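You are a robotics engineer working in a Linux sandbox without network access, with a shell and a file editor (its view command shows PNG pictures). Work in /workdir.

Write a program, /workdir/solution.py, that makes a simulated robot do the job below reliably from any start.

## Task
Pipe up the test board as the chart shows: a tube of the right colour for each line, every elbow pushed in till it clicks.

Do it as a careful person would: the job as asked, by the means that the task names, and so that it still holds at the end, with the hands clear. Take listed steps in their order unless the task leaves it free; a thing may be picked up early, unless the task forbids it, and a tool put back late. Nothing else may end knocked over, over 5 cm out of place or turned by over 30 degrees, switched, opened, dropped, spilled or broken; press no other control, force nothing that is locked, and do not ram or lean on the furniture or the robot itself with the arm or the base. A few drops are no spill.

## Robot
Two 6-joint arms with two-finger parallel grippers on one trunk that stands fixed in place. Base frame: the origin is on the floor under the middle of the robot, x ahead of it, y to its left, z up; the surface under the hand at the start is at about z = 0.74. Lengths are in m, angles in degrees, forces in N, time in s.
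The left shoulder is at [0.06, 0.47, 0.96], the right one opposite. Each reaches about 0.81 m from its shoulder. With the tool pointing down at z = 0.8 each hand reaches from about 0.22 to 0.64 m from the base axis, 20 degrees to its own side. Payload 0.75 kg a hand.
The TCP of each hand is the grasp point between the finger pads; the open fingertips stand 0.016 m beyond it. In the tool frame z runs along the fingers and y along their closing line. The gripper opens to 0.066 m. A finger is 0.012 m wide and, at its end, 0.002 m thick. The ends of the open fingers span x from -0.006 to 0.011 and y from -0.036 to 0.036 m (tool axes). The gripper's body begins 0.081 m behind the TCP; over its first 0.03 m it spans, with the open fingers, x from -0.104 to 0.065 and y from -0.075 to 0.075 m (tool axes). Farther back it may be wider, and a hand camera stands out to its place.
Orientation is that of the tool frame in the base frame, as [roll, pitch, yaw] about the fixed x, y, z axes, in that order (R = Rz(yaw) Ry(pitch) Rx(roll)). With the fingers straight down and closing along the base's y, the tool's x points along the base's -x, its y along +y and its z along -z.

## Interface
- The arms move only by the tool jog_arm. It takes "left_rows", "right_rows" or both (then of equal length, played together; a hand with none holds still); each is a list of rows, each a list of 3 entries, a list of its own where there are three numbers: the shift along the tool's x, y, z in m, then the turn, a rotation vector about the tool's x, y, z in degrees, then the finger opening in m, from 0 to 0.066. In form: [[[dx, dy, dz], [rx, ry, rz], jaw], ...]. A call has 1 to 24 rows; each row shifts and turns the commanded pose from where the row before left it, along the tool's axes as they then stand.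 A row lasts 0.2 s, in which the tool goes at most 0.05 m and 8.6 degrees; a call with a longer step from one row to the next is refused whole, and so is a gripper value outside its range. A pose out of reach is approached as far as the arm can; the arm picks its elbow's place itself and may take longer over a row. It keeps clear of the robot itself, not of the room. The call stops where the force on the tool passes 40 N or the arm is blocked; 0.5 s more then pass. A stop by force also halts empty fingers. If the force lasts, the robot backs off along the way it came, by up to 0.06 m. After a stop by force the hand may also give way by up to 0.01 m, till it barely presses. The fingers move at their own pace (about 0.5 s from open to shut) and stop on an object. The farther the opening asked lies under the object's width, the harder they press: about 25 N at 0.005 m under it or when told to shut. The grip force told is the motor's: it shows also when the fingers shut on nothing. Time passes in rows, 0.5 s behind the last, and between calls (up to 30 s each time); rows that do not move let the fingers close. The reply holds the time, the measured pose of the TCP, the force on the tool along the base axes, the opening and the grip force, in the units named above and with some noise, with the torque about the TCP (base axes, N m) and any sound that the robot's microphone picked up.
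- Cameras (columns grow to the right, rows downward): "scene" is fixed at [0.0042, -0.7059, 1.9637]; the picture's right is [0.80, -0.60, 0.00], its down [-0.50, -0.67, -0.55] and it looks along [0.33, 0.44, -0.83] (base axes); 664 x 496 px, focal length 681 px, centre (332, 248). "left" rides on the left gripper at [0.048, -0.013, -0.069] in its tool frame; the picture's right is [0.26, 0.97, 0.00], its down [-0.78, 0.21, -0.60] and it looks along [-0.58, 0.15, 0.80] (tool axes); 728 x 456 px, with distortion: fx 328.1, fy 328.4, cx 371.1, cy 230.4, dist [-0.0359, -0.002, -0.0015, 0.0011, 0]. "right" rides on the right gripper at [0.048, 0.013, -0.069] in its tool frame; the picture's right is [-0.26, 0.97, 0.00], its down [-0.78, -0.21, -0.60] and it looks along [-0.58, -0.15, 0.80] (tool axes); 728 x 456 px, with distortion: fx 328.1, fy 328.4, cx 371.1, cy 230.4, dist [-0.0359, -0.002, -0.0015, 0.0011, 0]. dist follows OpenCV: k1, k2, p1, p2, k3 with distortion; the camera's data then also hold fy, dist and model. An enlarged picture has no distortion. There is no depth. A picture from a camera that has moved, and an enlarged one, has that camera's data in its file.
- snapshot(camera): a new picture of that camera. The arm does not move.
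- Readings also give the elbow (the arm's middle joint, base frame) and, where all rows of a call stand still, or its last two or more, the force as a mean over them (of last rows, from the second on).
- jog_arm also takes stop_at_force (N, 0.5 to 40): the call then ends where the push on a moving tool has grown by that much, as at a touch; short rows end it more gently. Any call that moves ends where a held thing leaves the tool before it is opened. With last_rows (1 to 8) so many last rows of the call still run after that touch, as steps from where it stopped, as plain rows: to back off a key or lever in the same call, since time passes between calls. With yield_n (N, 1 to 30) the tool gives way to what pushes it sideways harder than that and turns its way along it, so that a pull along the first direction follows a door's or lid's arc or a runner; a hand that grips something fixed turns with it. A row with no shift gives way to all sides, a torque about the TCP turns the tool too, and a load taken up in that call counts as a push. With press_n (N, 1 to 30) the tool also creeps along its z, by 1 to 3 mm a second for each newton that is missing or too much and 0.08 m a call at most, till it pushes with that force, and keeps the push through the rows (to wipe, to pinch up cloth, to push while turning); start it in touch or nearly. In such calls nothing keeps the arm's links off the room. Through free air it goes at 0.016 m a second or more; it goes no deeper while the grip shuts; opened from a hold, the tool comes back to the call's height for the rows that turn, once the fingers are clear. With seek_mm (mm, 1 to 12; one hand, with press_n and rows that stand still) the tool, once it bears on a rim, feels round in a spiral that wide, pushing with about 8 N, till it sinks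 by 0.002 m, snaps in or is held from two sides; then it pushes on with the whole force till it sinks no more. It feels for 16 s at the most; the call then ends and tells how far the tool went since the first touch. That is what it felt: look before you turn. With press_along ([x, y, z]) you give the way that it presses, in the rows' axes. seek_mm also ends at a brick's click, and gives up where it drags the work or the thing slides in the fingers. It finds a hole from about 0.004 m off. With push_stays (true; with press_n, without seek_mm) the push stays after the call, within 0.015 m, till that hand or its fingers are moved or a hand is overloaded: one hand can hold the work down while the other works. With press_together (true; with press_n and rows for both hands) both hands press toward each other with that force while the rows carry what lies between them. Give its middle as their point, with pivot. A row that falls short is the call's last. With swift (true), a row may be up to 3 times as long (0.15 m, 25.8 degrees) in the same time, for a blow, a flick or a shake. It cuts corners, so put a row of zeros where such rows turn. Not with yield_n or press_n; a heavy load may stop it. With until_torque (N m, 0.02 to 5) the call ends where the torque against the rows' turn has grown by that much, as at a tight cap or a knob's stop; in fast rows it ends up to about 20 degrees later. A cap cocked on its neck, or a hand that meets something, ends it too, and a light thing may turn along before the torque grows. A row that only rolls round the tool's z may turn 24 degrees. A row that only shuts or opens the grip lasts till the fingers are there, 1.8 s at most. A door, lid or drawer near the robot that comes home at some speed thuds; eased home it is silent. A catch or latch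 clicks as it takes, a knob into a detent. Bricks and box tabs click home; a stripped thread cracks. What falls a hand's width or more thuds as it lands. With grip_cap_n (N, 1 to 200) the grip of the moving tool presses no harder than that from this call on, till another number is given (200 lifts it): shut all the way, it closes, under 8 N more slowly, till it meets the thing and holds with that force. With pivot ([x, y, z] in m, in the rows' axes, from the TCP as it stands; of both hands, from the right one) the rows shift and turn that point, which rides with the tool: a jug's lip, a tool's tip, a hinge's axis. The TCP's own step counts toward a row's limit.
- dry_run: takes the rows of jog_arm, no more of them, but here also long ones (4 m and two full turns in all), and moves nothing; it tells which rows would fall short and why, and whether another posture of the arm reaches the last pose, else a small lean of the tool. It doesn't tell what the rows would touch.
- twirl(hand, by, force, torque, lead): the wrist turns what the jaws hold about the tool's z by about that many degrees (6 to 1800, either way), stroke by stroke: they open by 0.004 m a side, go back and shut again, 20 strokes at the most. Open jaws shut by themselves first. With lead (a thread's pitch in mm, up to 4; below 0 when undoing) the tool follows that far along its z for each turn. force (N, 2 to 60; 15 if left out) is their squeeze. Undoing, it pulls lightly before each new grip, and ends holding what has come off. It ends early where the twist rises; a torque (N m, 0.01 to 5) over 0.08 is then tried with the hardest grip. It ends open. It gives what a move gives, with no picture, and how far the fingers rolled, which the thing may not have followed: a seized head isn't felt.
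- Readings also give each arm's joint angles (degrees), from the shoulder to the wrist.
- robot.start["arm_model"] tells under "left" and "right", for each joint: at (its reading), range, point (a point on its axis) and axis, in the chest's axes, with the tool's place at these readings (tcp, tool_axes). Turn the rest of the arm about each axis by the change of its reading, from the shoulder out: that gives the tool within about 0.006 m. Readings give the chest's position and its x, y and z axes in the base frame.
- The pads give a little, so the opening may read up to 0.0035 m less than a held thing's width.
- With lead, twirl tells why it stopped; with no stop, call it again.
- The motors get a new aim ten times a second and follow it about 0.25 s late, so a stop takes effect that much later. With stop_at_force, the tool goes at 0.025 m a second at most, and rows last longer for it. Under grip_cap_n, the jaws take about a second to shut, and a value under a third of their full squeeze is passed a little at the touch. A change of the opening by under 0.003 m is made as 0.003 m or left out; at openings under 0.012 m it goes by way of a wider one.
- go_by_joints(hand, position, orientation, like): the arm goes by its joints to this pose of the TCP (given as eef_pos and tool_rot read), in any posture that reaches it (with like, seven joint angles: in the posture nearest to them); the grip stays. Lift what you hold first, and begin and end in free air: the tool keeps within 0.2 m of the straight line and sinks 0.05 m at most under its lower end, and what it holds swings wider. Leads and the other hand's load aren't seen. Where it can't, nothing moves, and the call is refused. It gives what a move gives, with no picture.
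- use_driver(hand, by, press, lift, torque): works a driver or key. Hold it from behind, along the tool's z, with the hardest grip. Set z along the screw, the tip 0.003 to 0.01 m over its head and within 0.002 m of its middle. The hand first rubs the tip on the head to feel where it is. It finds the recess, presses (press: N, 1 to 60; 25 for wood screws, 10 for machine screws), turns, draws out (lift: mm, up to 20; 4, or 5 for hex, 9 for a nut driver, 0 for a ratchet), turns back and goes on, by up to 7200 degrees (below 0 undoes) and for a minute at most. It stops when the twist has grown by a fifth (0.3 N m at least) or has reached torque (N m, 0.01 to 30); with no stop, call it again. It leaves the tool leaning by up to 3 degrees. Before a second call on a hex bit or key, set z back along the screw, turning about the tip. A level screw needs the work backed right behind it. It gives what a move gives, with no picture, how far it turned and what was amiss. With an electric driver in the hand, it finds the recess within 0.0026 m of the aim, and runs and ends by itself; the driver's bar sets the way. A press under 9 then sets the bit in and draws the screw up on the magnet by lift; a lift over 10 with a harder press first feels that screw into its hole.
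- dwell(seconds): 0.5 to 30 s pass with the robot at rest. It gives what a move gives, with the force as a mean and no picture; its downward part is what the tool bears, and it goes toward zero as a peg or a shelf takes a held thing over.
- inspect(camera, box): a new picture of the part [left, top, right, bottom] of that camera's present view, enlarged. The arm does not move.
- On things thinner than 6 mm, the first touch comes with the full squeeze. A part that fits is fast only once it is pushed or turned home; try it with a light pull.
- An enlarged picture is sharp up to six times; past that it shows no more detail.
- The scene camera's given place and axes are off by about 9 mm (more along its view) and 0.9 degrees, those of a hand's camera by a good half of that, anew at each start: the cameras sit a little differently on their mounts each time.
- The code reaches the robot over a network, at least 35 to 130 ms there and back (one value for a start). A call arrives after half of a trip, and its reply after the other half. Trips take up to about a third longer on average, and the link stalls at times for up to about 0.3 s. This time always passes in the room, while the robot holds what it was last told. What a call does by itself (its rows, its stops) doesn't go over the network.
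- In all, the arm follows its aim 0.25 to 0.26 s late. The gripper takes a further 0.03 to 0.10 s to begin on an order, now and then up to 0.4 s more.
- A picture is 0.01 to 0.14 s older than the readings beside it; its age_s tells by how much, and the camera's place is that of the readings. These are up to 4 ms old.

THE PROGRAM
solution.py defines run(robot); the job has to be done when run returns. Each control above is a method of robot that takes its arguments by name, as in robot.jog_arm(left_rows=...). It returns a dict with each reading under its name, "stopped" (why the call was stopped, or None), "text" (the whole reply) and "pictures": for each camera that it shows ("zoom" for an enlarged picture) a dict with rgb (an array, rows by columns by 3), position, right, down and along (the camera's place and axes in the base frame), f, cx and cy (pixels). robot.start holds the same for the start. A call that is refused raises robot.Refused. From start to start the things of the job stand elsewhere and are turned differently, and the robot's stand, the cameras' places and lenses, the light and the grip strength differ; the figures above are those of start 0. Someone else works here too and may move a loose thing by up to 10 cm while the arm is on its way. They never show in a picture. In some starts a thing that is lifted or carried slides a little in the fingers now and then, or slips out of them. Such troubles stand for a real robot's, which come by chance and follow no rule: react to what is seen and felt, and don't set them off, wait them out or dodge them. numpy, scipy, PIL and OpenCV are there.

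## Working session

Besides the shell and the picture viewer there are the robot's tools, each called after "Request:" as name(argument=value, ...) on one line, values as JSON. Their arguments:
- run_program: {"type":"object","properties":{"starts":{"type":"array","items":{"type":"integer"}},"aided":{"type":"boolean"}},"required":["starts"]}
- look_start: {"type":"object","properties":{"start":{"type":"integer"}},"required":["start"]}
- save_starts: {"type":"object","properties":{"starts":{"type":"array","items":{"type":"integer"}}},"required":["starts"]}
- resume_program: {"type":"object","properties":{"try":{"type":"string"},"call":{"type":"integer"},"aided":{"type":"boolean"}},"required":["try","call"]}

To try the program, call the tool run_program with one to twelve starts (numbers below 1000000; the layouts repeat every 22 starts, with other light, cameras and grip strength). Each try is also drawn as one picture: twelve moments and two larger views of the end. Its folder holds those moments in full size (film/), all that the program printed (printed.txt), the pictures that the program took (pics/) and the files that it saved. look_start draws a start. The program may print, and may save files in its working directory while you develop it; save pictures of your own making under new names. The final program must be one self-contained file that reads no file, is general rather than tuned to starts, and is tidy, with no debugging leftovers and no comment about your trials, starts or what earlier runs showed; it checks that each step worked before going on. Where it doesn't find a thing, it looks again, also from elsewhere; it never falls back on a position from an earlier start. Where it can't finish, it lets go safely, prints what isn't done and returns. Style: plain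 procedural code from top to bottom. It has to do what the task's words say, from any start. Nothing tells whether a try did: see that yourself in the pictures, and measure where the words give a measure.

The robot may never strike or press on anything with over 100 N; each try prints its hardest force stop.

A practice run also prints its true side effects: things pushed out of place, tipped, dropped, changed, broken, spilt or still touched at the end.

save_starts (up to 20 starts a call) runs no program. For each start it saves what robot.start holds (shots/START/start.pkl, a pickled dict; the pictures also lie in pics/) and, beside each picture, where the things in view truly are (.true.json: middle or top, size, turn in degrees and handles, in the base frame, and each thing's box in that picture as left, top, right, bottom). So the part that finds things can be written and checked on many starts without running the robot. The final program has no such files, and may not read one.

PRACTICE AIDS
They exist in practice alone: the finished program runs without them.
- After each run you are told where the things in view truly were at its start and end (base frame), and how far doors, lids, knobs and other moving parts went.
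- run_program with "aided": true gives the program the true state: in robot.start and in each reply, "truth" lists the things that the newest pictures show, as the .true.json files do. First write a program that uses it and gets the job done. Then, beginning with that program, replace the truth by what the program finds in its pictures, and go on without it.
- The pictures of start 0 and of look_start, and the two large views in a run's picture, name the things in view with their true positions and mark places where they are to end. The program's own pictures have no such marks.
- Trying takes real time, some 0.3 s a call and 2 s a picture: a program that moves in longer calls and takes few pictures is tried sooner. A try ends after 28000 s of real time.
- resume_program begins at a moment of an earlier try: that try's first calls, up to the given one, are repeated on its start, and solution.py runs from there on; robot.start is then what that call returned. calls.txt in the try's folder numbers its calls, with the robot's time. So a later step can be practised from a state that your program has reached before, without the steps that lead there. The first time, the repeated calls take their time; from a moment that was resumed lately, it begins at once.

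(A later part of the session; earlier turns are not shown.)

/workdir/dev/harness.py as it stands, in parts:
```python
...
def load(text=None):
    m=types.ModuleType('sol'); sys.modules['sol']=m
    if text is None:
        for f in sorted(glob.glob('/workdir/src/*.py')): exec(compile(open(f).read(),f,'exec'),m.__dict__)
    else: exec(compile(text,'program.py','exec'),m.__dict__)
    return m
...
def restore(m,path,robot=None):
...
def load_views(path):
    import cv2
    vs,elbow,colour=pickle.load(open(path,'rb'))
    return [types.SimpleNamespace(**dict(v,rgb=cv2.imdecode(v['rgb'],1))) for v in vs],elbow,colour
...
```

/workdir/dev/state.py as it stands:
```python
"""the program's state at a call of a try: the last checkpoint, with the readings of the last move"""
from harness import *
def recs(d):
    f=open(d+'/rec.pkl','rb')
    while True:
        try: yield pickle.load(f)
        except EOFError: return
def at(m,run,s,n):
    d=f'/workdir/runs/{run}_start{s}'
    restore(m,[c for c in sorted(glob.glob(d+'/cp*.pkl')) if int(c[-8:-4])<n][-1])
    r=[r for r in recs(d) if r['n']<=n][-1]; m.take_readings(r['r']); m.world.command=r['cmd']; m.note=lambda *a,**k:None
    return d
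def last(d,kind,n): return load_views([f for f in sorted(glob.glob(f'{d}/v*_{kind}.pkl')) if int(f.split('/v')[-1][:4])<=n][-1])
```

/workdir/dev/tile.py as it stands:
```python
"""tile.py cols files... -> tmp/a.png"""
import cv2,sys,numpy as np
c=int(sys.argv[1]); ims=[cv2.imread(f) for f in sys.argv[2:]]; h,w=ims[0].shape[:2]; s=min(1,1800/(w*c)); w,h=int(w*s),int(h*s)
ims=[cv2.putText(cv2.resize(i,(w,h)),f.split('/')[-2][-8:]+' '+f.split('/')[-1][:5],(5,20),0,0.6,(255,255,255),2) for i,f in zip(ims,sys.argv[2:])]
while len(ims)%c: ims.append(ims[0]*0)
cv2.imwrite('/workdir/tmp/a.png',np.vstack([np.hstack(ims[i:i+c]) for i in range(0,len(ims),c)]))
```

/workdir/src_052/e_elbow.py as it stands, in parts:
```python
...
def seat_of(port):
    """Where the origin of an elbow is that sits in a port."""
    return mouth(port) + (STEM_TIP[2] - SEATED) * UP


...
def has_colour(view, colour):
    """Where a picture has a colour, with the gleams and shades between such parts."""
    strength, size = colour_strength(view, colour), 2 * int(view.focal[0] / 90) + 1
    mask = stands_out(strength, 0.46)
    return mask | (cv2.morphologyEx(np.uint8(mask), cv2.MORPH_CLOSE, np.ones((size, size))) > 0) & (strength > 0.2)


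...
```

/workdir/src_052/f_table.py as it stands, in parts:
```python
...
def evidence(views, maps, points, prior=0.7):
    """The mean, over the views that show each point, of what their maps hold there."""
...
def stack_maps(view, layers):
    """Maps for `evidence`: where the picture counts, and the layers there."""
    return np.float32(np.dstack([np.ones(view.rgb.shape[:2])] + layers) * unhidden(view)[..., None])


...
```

View /workdir/tmp/b.png

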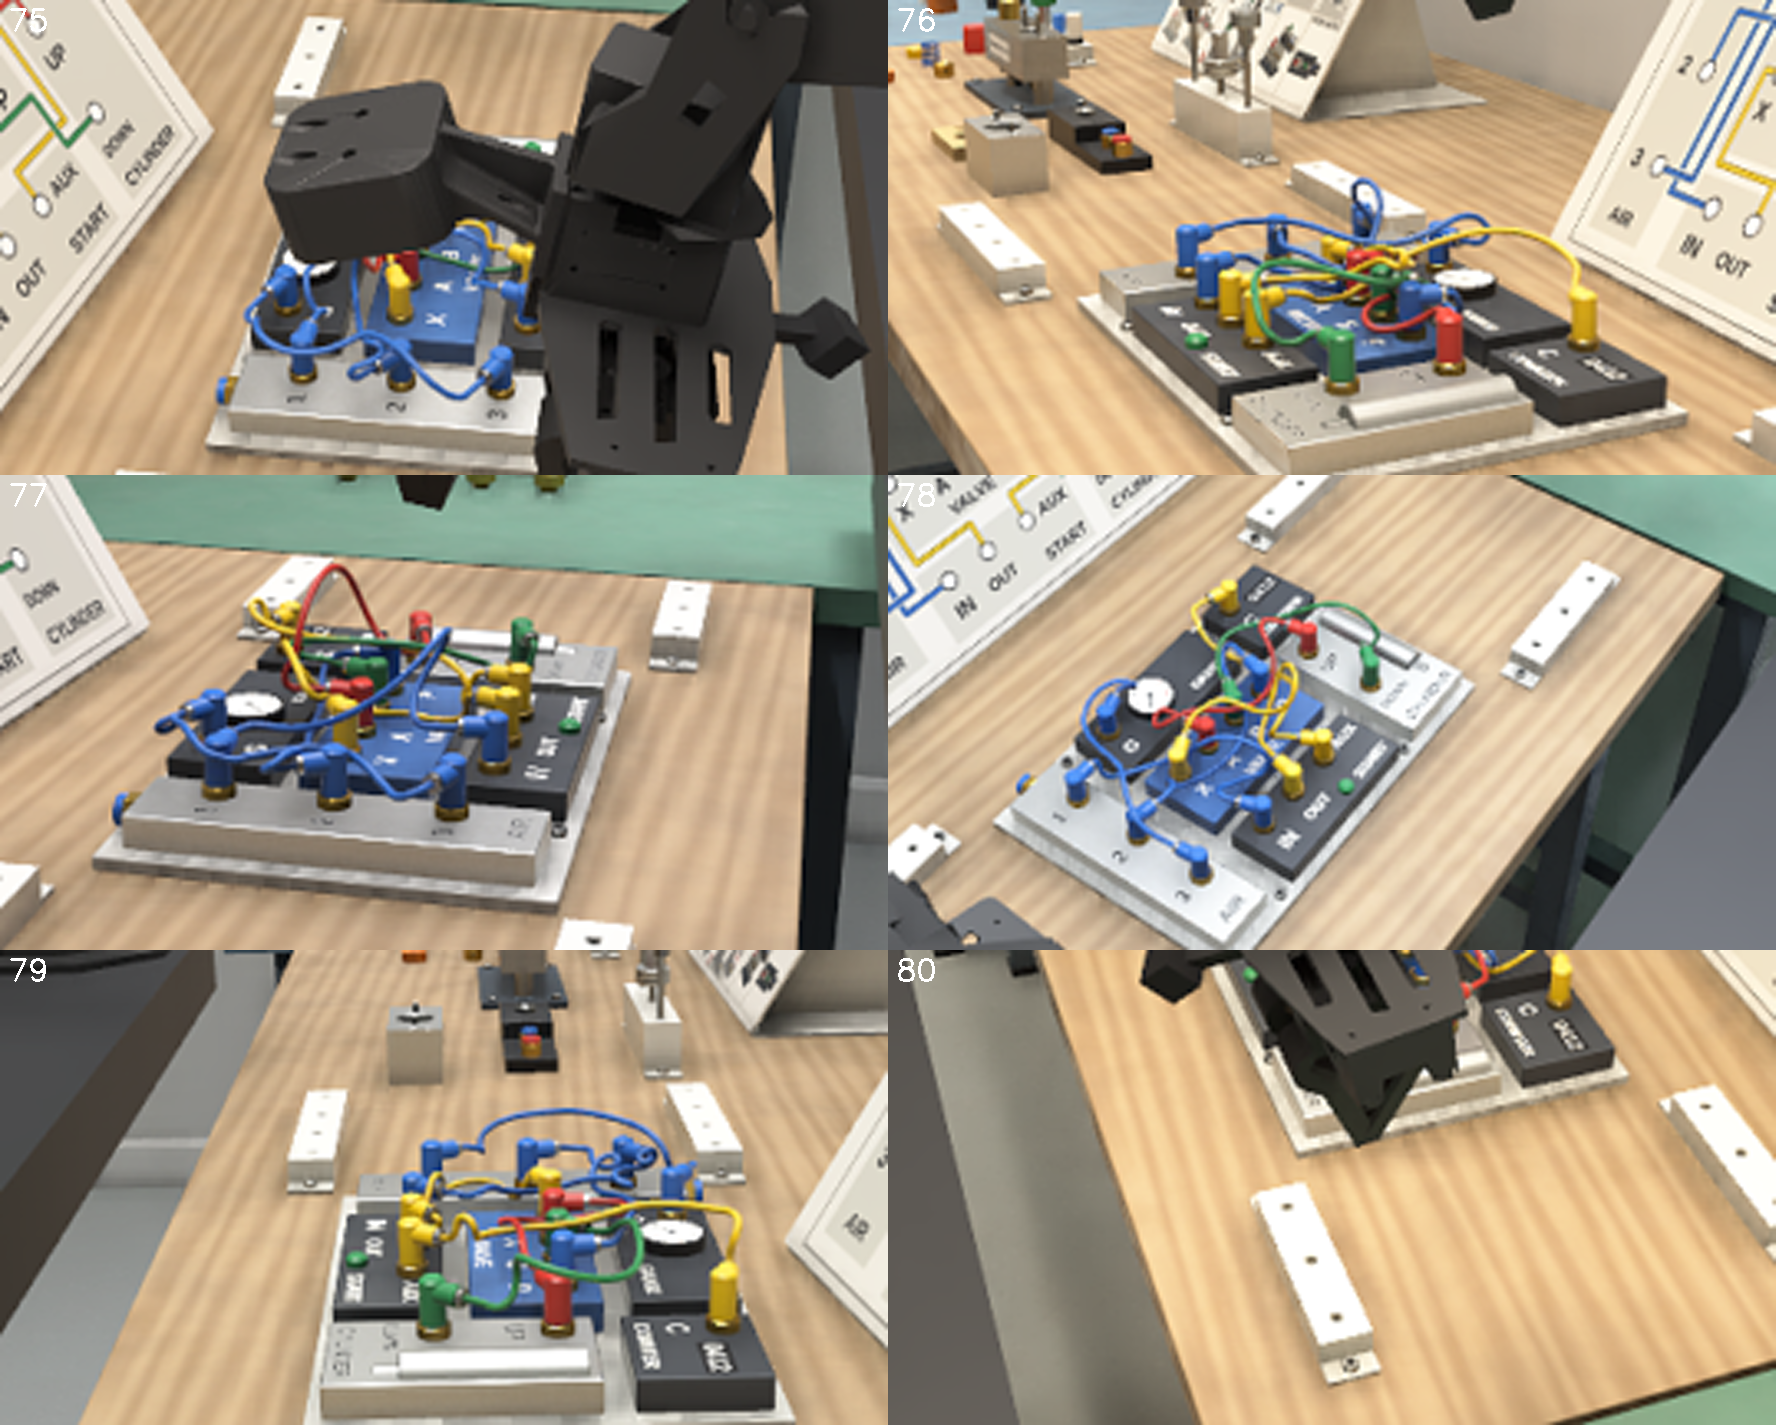

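View /workdir/tmp/a.png

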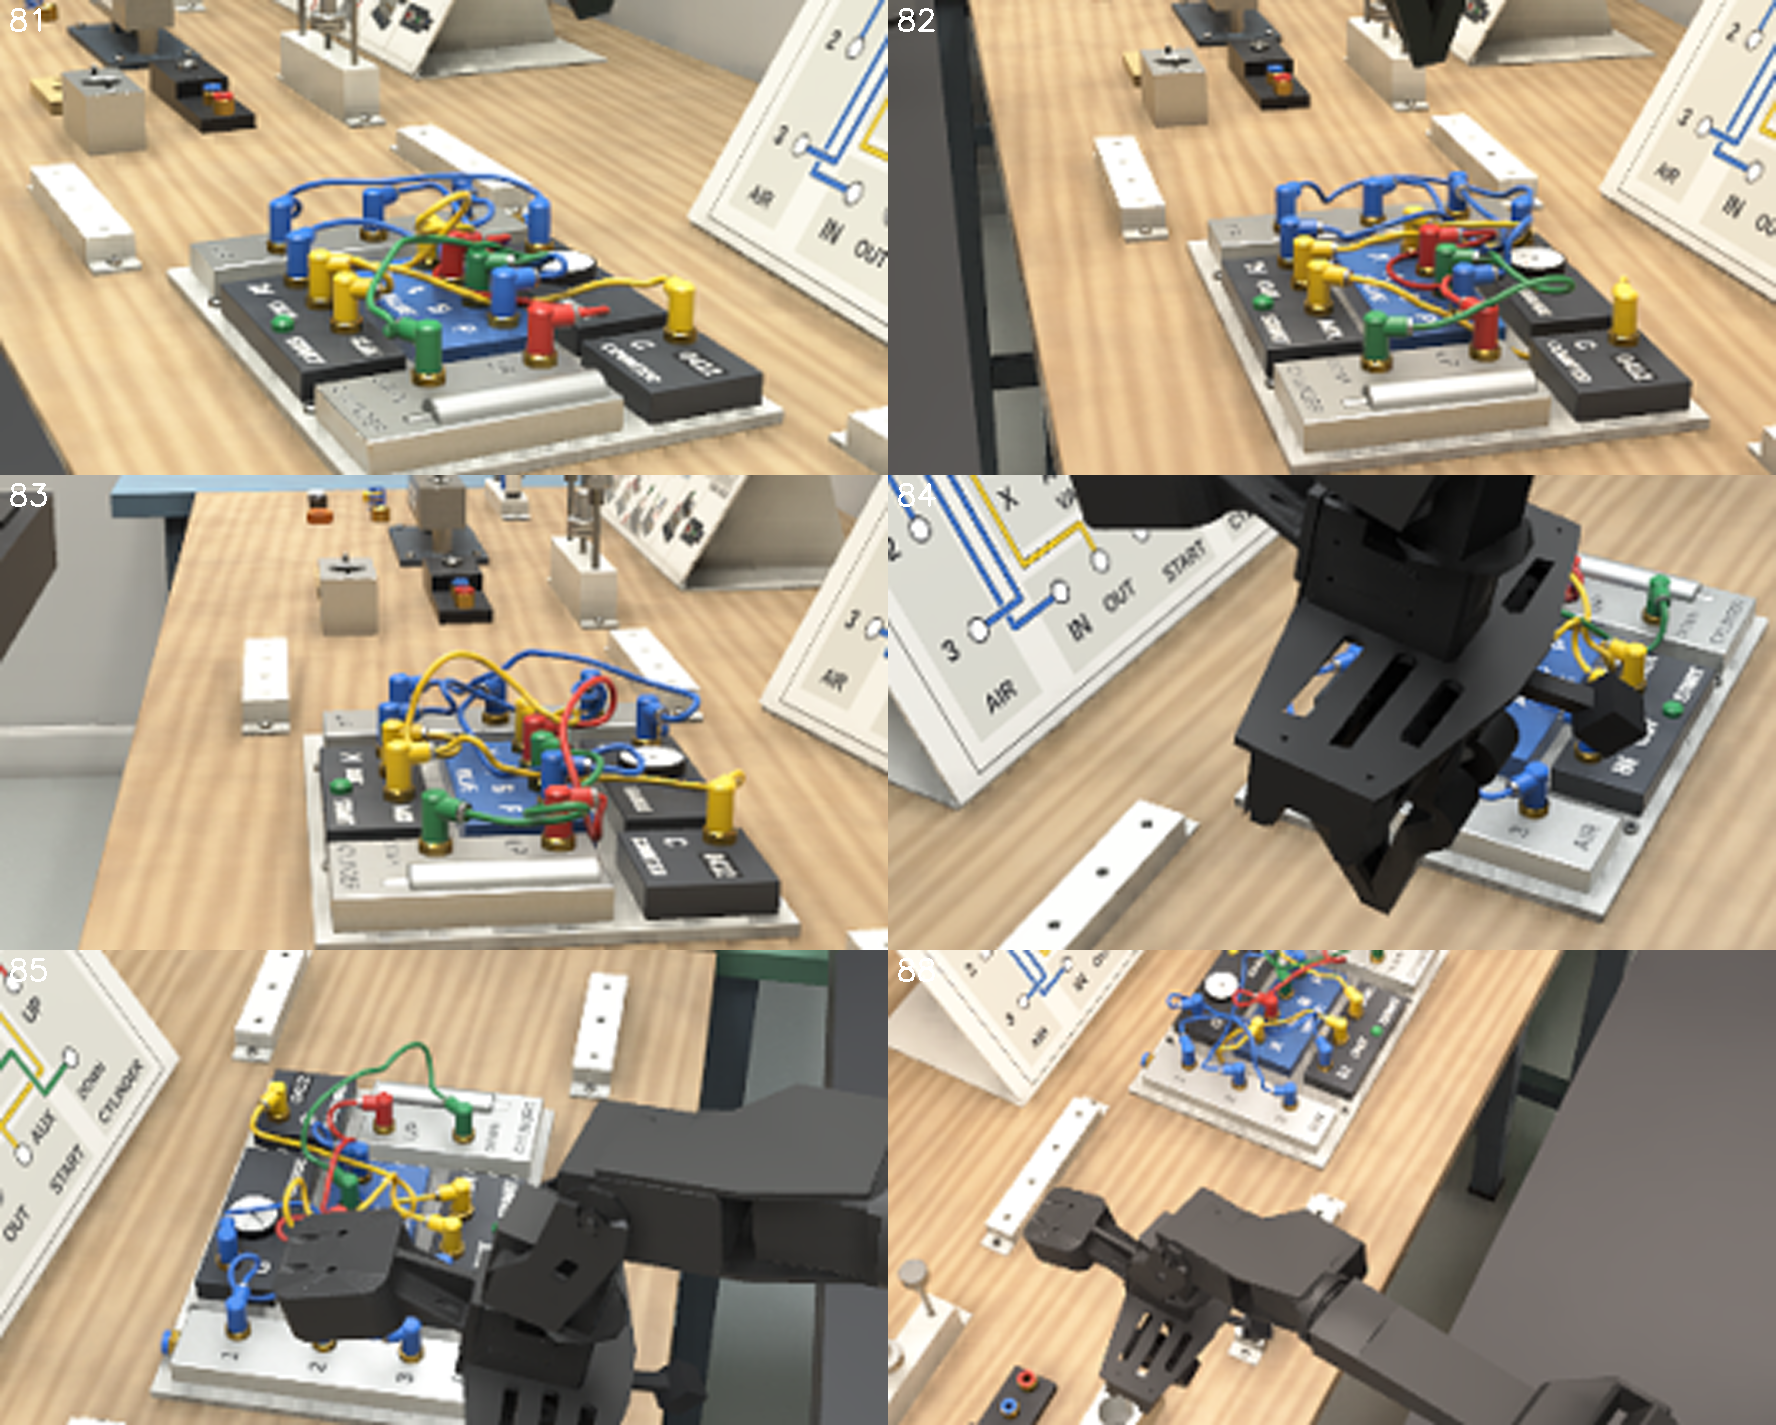

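```bash
cd /workdir && for s in 052_start20 052_start21 053_start75 053_start76 053_start77 053_start78 053_start79 053_start80 053_start81 053_start82 053_start83 053_start84 053_start85 053_start88; do echo -n "$s: "; grep go_by runs/$s/calls.txt | tail -n +3 | tr '\n' ';'; echo; done; ls runs/053_start77/film; for s in 75 80 84 85; do ls runs/053_start$s/film | tail -3 | tr '\n' ' '; ls runs/053_start$s/pics/*.png | xargs -n1 basename | sort -n | grep -v zoom | tail -8 | tr '\n' ' '; echo; done; cat runs/053_start77/pics/$(ls runs/053_start77/pics | grep json | head -1)
```

```text
052_start20: 1400 2541.7 s go_by_joints;1401 2542.5 s go_by_joints;
052_start21: 
053_start75: 
053_start76: 
053_start77: 1171 2167.8 s go_by_joints;1172 2168.7 s go_by_joints;1247 2278.5 s go_by_joints;1248 2279.3 s go_by_joints;
053_start78: 
053_start79: 
053_start80: 243 476.9 s go_by_joints;244 477.7 s go_by_joints;
053_start81: 
053_start82: 1374 2489.1 s go_by_joints;1375 2489.9 s go_by_joints;
053_start83: 1306 2317.1 s go_by_joints;1307 2317.8 s go_by_joints;
053_start84: 517 912.0 s go_by_joints;518 912.8 s go_by_joints;
053_start85: 
053_start88: 
00_0s.png
01_60s.png
02_152s.png
03_256s.png
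04_399s.png
05_627s.png
06_968s.png
07_1199s.png
08_1476s.png
09_1817s.png
10_2483s.png
11_2773s.png
09_1712s.png 10_2353s.png 11_2661s.png 1382_left.png 1384_left.png 1406_right.png 1408_right.png 1412_right.png 1433_left.png 1435_left.png 1438_left.png 
09_2209s.png 10_2584s.png 11_2997s.png 1443_right.png 1445_right.png 1464_left.png 1467_left.png 1470_left.png 1536_right.png 1539_right.png 1542_right.png 
09_1954s.png 10_2538s.png 11_2758s.png 1380_right.png 1383_right.png 1406_left.png 1408_left.png 1412_left.png 1422_left.png 1424_left.png 1428_left.png 
09_1758s.png 10_2398s.png 11_2639s.png 1360_right.png 1363_right.png 1373_right.png 1376_right.png 1379_right.png 1411_right.png 1414_right.png 1417_right.png 
{"position": [0.2764, 0.1297, 1.0706], "right": [-0.2524, 0.9675, 0.016], "down": [0.7829, 0.1944, 0.5909], "along": [0.5686, 0.1617, -0.8066], "f": 328.1, "cx": 371.1, "cy": 230.4, "fy": 328.4, "dist": [-0.0359, -0.002, -0.0015, 0.0011, 0], "model": "radial", "age_s": 0.049}
```

```bash
cd /workdir && sed -n '1150,1180p;1235,1255p' runs/053_start77/calls.txt | tr '\n' ';'; echo; ls runs/053_start77/pics/*.png | xargs -n1 basename | sort -n | awk -F_ '$1>1130 && $1<1290' | tr '\n' ' '; python3 dev/tile.py 3 runs/053_start75/pics/{1406_right,1433_left,1438_left}.png runs/053_start80/pics/{1470_left,1536_right,1542_right}.png runs/053_start84/pics/{1406_left,1422_left,1428_left}.png runs/053_start85/pics/{1379_right,1411_right,1417_right}.png
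```

```text
1150 2132.7 s inspect;1151 2133.0 s inspect;1152 2133.3 s snapshot;1153 2138.9 s jog_arm;1154 2139.9 s jog_arm;1155 2140.6 s snapshot;1156 2140.8 s inspect;1157 2143.5 s jog_arm;1158 2144.1 s snapshot;1159 2144.3 s inspect;1160 2146.3 s jog_arm;1161 2151.7 s jog_arm;1162 2153.6 s jog_arm;1163 2155.0 s jog_arm;1164 2155.7 s inspect;1165 2157.0 s jog_arm;1166 2157.8 s jog_arm;1167 2158.6 s jog_arm;1168 2159.5 s jog_arm;1169 2160.7 s jog_arm;1170 2167.0 s jog_arm;1171 2167.8 s go_by_joints;1172 2168.7 s go_by_joints;1173 2169.9 s jog_arm;1174 2171.4 s jog_arm;1175 2172.6 s jog_arm;1176 2174.7 s jog_arm;1177 2175.3 s inspect;1178 2175.4 s inspect;1179 2177.3 s jog_arm;1180 2179.0 s jog_arm;1235 2263.2 s jog_arm;1236 2264.1 s jog_arm;1237 2265.3 s jog_arm;1238 2270.1 s jog_arm;1239 2270.7 s inspect;1240 2270.8 s inspect;1241 2272.9 s jog_arm;1242 2273.5 s inspect;1243 2273.7 s inspect;1244 2275.4 s jog_arm;1245 2276.3 s jog_arm;1246 2277.6 s jog_arm;1247 2278.5 s go_by_joints;1248 2279.3 s go_by_joints;1249 2281.8 s jog_arm;1250 2283.0 s jog_arm;1251 2287.2 s jog_arm;1252 2288.5 s jog_arm;1253 2289.9 s jog_arm;1254 2292.2 s jog_arm;1255 2293.2 s jog_arm;
1134_zoom.png 1145_zoom.png 1146_zoom.png 1147_zoom.png 1148_right.png 1150_right.png 1151_zoom.png 1153_right.png 1154_zoom.png 1161_zoom.png 1172_zoom.png 1173_zoom.png 1174_zoom.png 1175_left.png 1178_left.png 1179_zoom.png 1182_left.png 1183_zoom.png 1187_zoom.png 1196_zoom.png 1197_zoom.png 1198_zoom.png 1200_zoom.png 1201_zoom.png 1202_zoom.png 1203_left.png 1206_left.png 1207_zoom.png 1209_left.png 1210_zoom.png 1216_zoom.png 1217_zoom.png 1218_zoom.png 1219_left.png 1222_left.png 1223_zoom.png 1225_left.png 1226_zoom.png 1231_zoom.png 1244_zoom.png 1245_zoom.png 1248_zoom.png 1249_zoom.png 1251_zoom.png 1252_zoom.png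 1254_zoom.png 1263_zoom.png 1264_zoom.png 1265_zoom.png 1267_zoom.png 1268_zoom.png 1269_zoom.png 1270_left.png 1273_left.png 1274_zoom.png 1276_left.png 1277_zoom.png 1282_zoom.png 1283_zoom.png 1284_zoom.png 1287_zoom.png 1288_zoom.png 1289_zoom.png 
```

View /workdir/tmp/a.png

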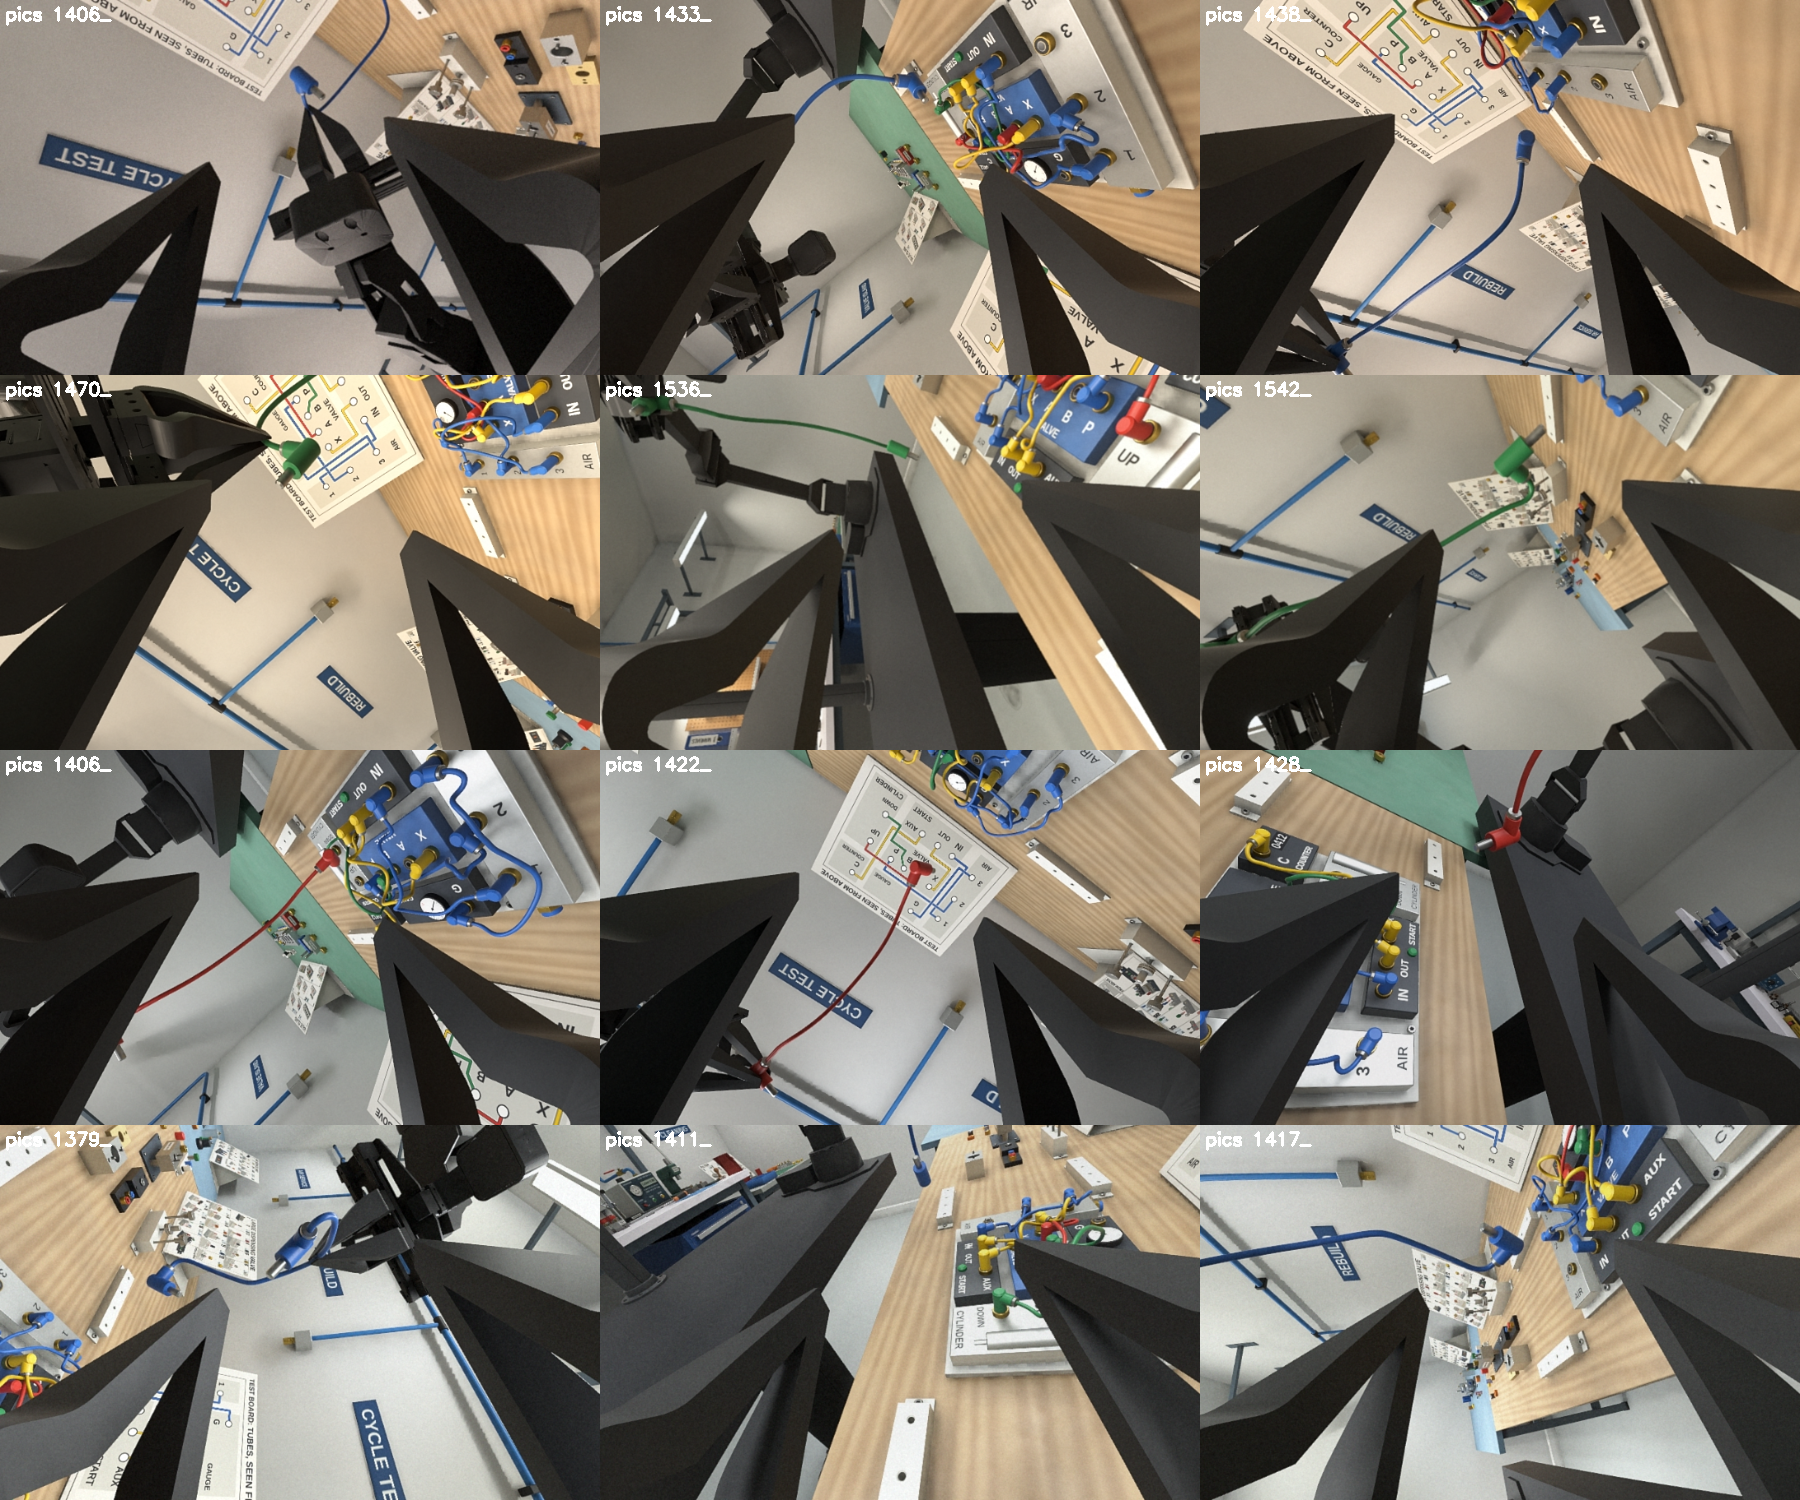

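```bash
cd /workdir && python3 - <<'EOF'
import cv2,numpy as np
ims=[cv2.imread(f'runs/053_start{s}/film.png')[600:] for s in (75,80,84,85)]
cv2.imwrite('tmp/b.png',np.vstack(ims))
EOF
python3 dev/tile.py 4 runs/053_start77/pics/{1187,1196,1197,1200,1201,1244,1245,1248,1249,1251,1252,1254,1263,1264,1265,1267}_zoom.png; python3 - <<'EOF'
import glob,os
calls=[l.split() for l in open('/workdir/runs/053_start77/calls.txt')]
pc=[c for c in calls if c[3] in('snapshot','inspect')]
pics=sorted(glob.glob('/workdir/runs/053_start77/pics/*.png'),key=lambda p:int(os.path.basename(p).split('_')[0]))
pics=[p for p in pics if not os.path.basename(p).startswith('000')]
print(len(pc),len(pics))
print([(c[0],os.path.basename(p)) for c,p in zip(pc,pics) if 1140<int(c[0])<1275])
EOF
```

```text
487 487
[('1141', '1207_zoom.png'), ('1143', '1209_left.png'), ('1144', '1210_zoom.png'), ('1149', '1216_zoom.png'), ('1150', '1217_zoom.png'), ('1151', '1218_zoom.png'), ('1152', '1219_left.png'), ('1155', '1222_left.png'), ('1156', '1223_zoom.png'), ('1158', '1225_left.png'), ('1159', '1226_zoom.png'), ('1164', '1231_zoom.png'), ('1177', '1244_zoom.png'), ('1178', '1245_zoom.png'), ('1181', '1248_zoom.png'), ('1182', '1249_zoom.png'), ('1184', '1251_zoom.png'), ('1185', '1252_zoom.png'), ('1187', '1254_zoom.png'), ('1196', '1263_zoom.png'), ('1197', '1264_zoom.png'), ('1198', '1265_zoom.png'), ('1200', '1267_zoom.png'), ('1201', '1268_zoom.png'), ('1202', '1269_zoom.png'), ('1203', '1270_left.png'), ('1206', '1273_left.png'), ('1207', '1274_zoom.png'), ('1209', '1276_left.png'), ('1210', '1277_zoom.png'), ('1215', '1282_zoom.png'), ('1216', '1283_zoom.png'), ('1217', '1284_zoom.png'), ('1219', '1287_zoom.png'), ('1220', '1288_zoom.png'), ('1221', '1289_zoom.png'), ('1222', '1290_left.png'), ('1225',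 '1293_left.png'), ('1226', '1294_zoom.png'), ('1228', '1296_left.png'), ('1229', '1297_zoom.png'), ('1233', '1301_zoom.png'), ('1239', '1307_zoom.png'), ('1240', '1308_zoom.png'), ('1242', '1310_zoom.png'), ('1243', '1311_zoom.png')]
```

View /workdir/tmp/b.png

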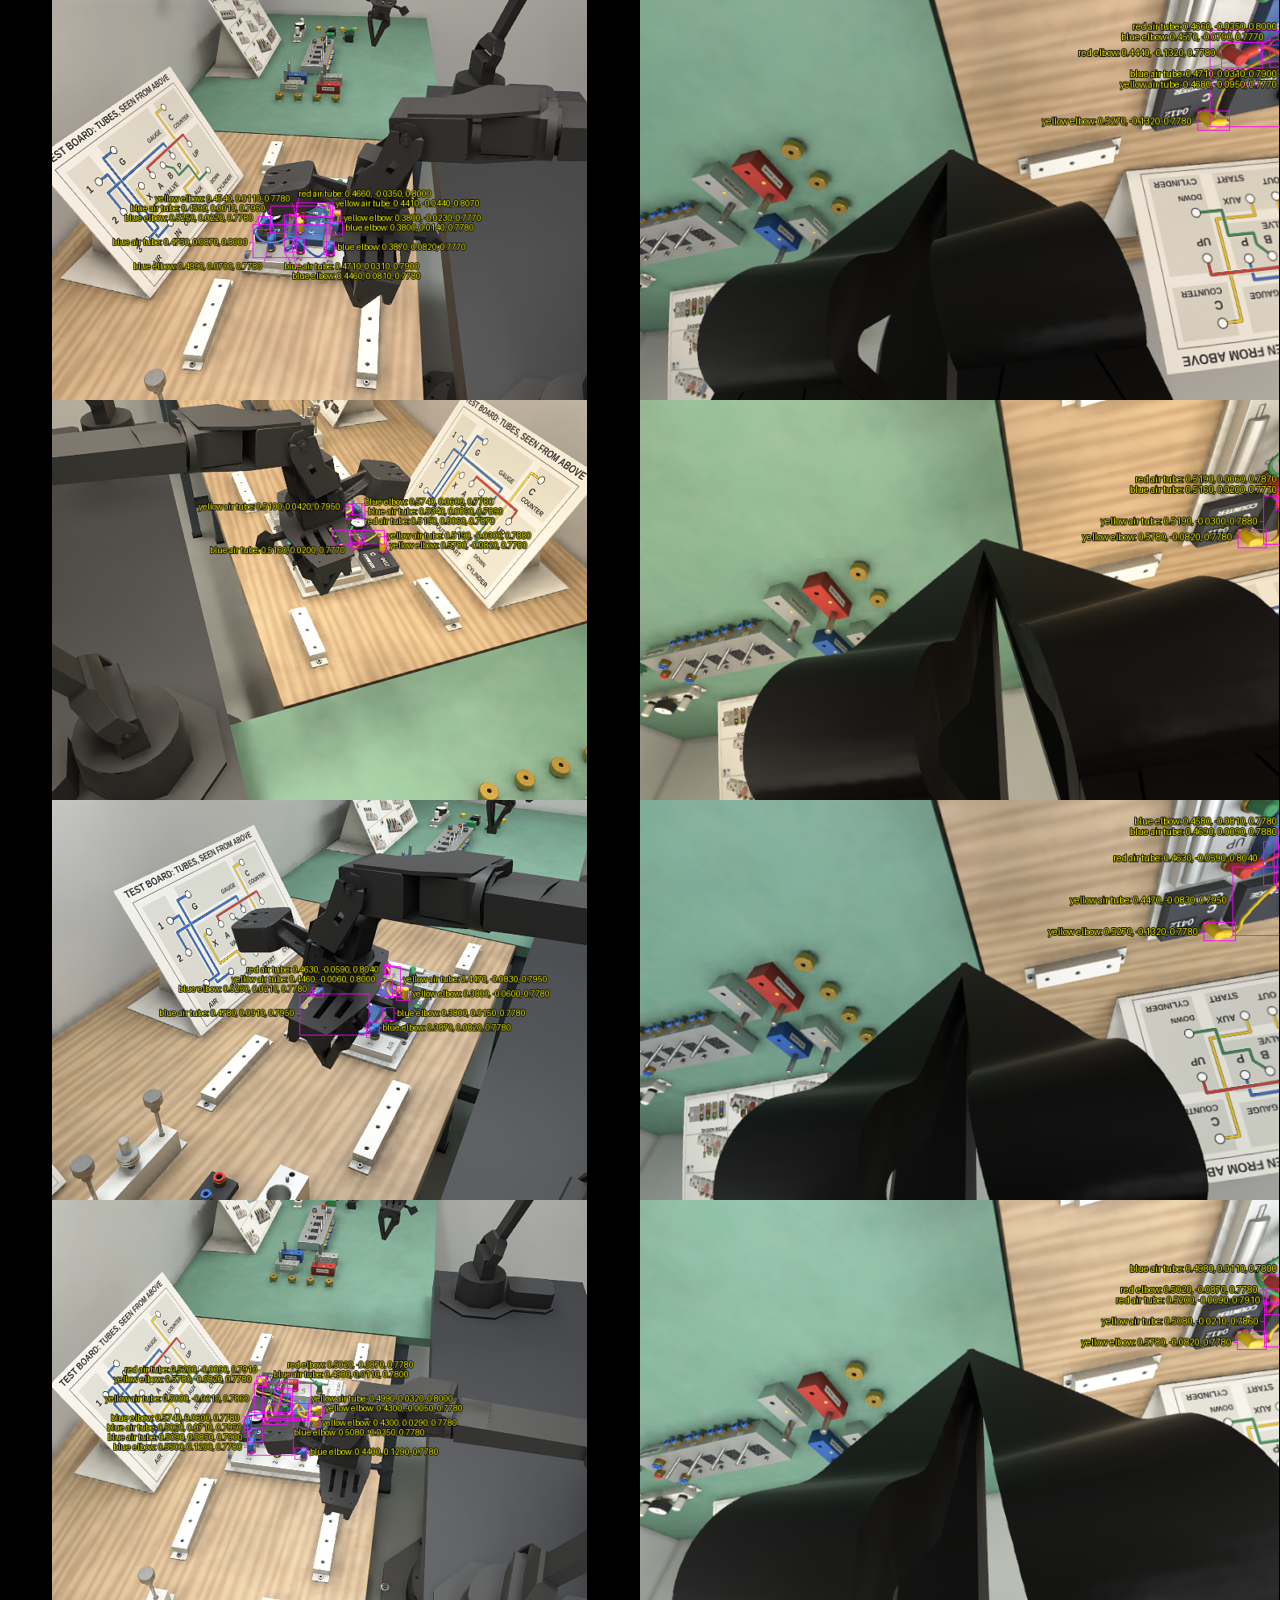

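```bash
cd /workdir && ls runs/053_start77/pics/*.png | xargs -n1 basename | sort -n | awk -F_ '$1>1305 && $1<1420' | tr '\n' ' '; sed -n '1244,1300p' runs/053_start77/calls.txt | tr '\n' ';'; python3 dev/tile.py 4 runs/053_start77/pics/{1231,1244,1245,1248,1301,1307,1308,1310,1311}_zoom.png $(ls runs/053_start77/pics/*.png | sort -V | awk -F/ '$4+0>1311' | head -7)
```

```text
1307_zoom.png 1308_zoom.png 1310_zoom.png 1311_zoom.png 1374_zoom.png 1375_zoom.png 1377_zoom.png 1378_zoom.png 1380_zoom.png 1391_zoom.png 1392_zoom.png 1393_zoom.png 1394_left.png 1396_left.png 1397_zoom.png 1399_left.png 1400_zoom.png 1404_zoom.png 1411_zoom.png 1412_zoom.png 1244 2275.4 s jog_arm;1245 2276.3 s jog_arm;1246 2277.6 s jog_arm;1247 2278.5 s go_by_joints;1248 2279.3 s go_by_joints;1249 2281.8 s jog_arm;1250 2283.0 s jog_arm;1251 2287.2 s jog_arm;1252 2288.5 s jog_arm;1253 2289.9 s jog_arm;1254 2292.2 s jog_arm;1255 2293.2 s jog_arm;1256 2295.8 s jog_arm;1257 2297.4 s jog_arm;1258 2298.7 s jog_arm;1259 2300.9 s jog_arm;1260 2306.7 s jog_arm;1261 2308.4 s jog_arm;1262 2310.8 s jog_arm;1263 2312.9 s jog_arm;1264 2314.5 s jog_arm;1265 2315.9 s jog_arm;1266 2320.5 s jog_arm;1267 2322.1 s jog_arm;1268 2323.7 s jog_arm;1269 2329.6 s jog_arm;1270 2331.2 s jog_arm;1271 2333.5 s jog_arm;1272 2339.3 s jog_arm;1273 2341.3 s jog_arm;1274 2342.5 s jog_arm;1275 2343.7 s jog_arm;1276 2345.2 s jog_arm;1277 2346.6 s jog_arm;1278 2348.1 s jog_arm;1279 2349.3 s jog_arm;1280 2350.5 s jog_arm;1281 2351.8 s jog_arm;1282 2353.2 s jog_arm;1283 2354.7 s jog_arm;1284 2355.9 s jog_arm;1285 2357.5 s jog_arm;1286 2359.3 s jog_arm;1287 2361.0 s jog_arm;1288 2362.2 s jog_arm;1289 2364.7 s jog_arm;1290 2366.9 s jog_arm;1291 2368.1 s jog_arm;1292 2369.9 s jog_arm;1293 2373.3 s jog_arm;1294 2375.2 s jog_arm;1295 2376.0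 s jog_arm;1296 2377.4 s jog_arm;1297 2383.3 s jog_arm;1298 2385.3 s jog_arm;1299 2387.6 s jog_arm;1300 2390.2 s jog_arm;
```

View /workdir/tmp/a.png

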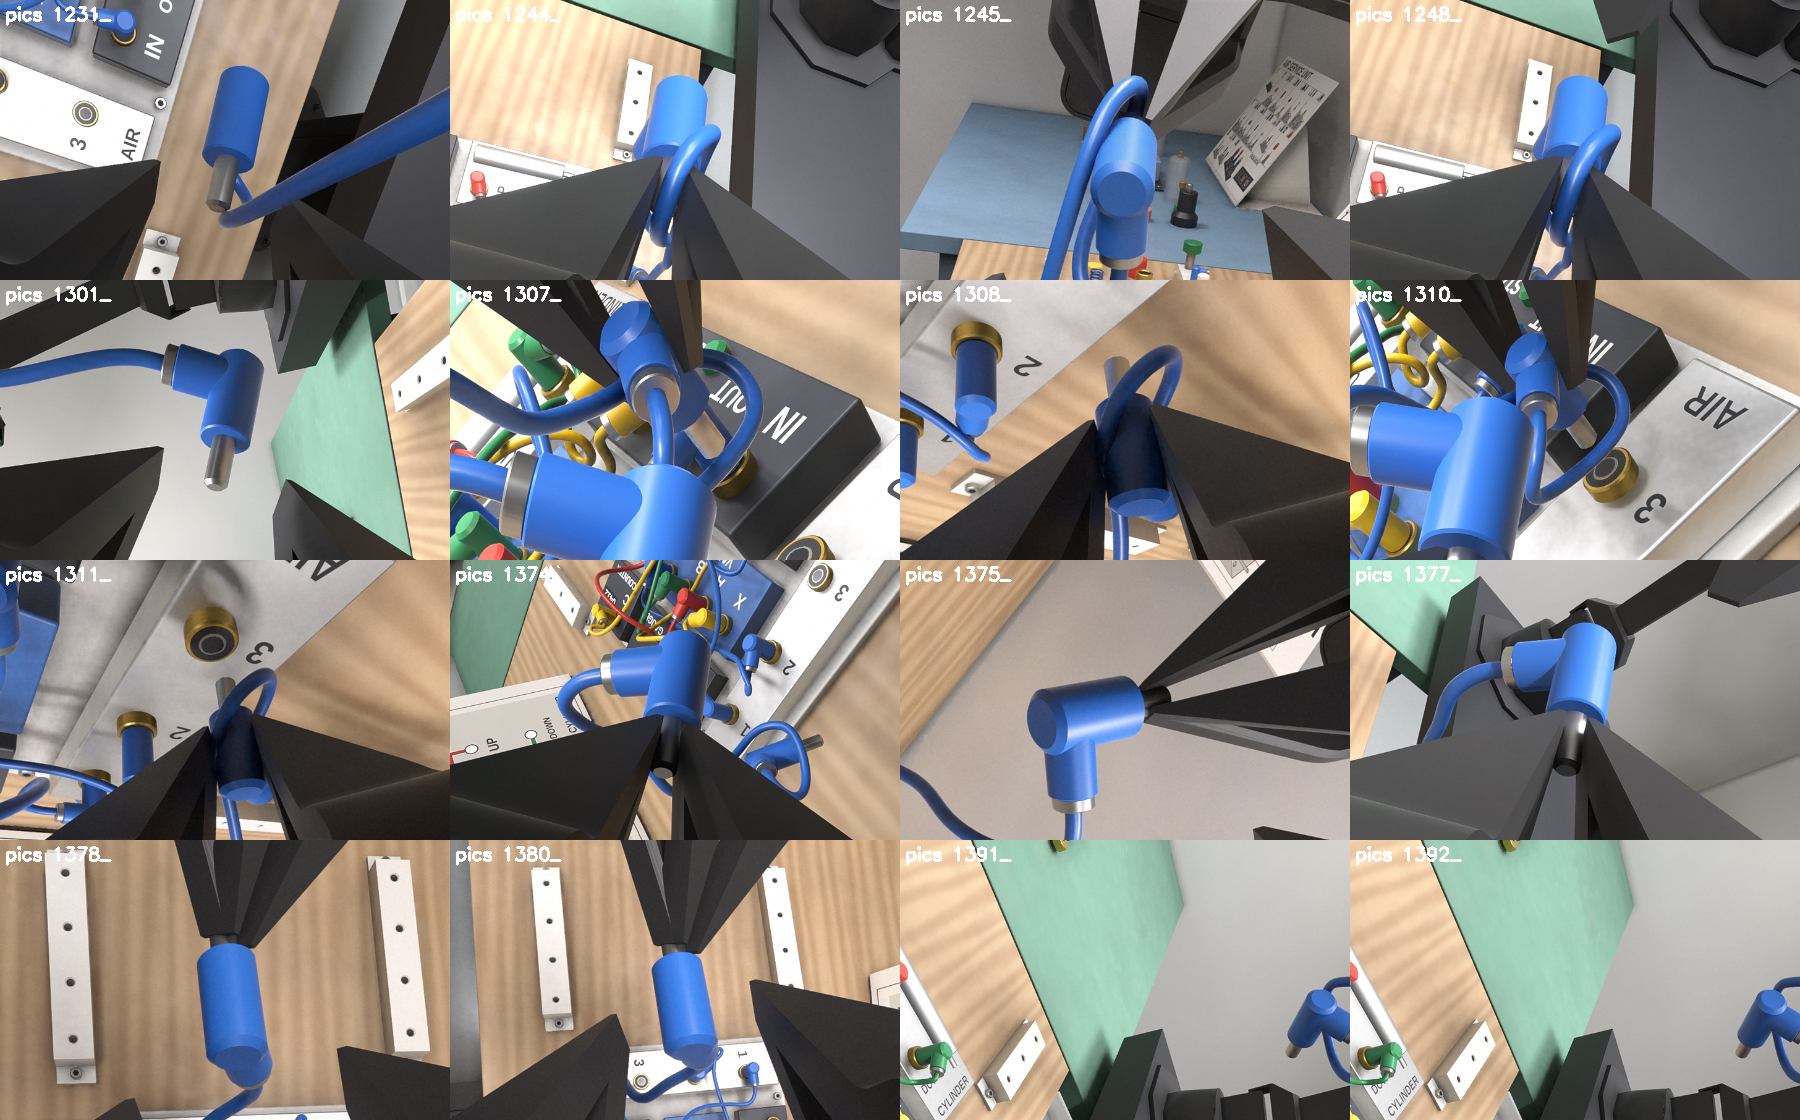

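```bash
cd /workdir && ls runs/*/v*_tubes.pkl | wc -l; cat > tmp/fin.py <<'EOF'
from state import *
import harness,os
m=load(); w=m.world; on=[];off=[]
for f in sorted(glob.glob('/workdir/runs/0[45]*/v*_tubes.pkl'))[-45:]:
    d=os.path.dirname(f); n=int(os.path.basename(f)[1:5]); cps=[c for c in sorted(glob.glob(d+'/cp*.pkl')) if int(c[-8:-4])<=n]
    if not cps: continue
    restore(m,cps[-1]); views,filled,_=harness.load_views(f)
    for hand in m.HANDS:
        vs=[v for v in views if v.hand==hand][:5]
        if not vs: continue
        for line in w.lines:
            maps=[m.stack_maps(v,[m.has_colour(v,line.colour)]) for v in vs]
            for p in line.ports:
                e,c=m.evidence(vs,maps,m.seat_of(p)+0.003*m.AROUND,0.1)
                if c.mean()>=2: (on if p in filled else off).append((round(float(e.mean()),2),p,os.path.basename(d),n,hand,round(float(c.mean()),1)))
print(len(on),sorted(on)[:14]); print(len(off),sorted([o for o in off if o[1]!='P'])[-14:]); print(np.percentile([o[0] for o in on],[1,5,25,50]),np.percentile([o[0] for o in off],[50,75,90,95]))
EOF
cp tmp/fin.py dev/fin.py; dev/py dev/fin.py
```

```text
207
208 [(0.3, 'P', '051_start72', 1376, 'right', 2.0), (0.35, 'B', '051_start123', 1712, 'right', 4.0), (0.38, 'P', '051_start123', 1712, 'left', 4.0), (0.48, 'P', '051_start121', 1940, 'left', 4.0), (0.57, 'C', '051_start122', 1154, 'left', 2.0), (0.64, 'IN', '051_start121', 1851, 'left', 4.0), (0.67, 'B', '051_start123', 1712, 'left', 4.0), (0.67, 'IN', '051_start121', 1851, 'right', 3.0), (0.67, 'X', '045_start118', 868, 'right', 4.0), (0.69, 'X', '045_start105', 952, 'left', 4.0), (0.72, 'X', '045_start105', 952, 'right', 3.9), (0.73, 'IN', '051_start121', 1940, 'right', 4.0), (0.79, 'X', '045_start106', 1483, 'right', 4.0), (0.8,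 'IN', '051_start121', 1940, 'left', 4.0)]
265 [(0.1, 'B', '045_start118', 1138, 'right', 4.0), (0.1, 'X', '051_start123', 702, 'left', 4.2), (0.12, '2', '051_start71', 757, 'left', 4.0), (0.13, 'G', '045_start106', 1483, 'right', 4.0), (0.15, '1', '045_start118', 868, 'right', 3.0), (0.18, '3', '045_start106', 720, 'left', 4.0), (0.18, 'IN', '045_start106', 720, 'right', 2.2), (0.19, 'IN', '045_start105', 952, 'left', 5.0), (0.2, 'IN', '051_start123', 702, 'left', 5.0), (0.22, 'X', '051_start123', 651, 'left', 4.0), (0.23, 'IN', '045_start117', 283, 'left', 4.0), (0.32, 'IN', '045_start106', 720, 'left', 4.0), (0.4, '3', '045_start106', 720, 'right', 2.0), (0.45, 'X', '051_start123', 702, 'right', 2.1)]
[0.387  0.7235 0.96   0.97  ] [0.    0.    0.016 0.18 ]
```

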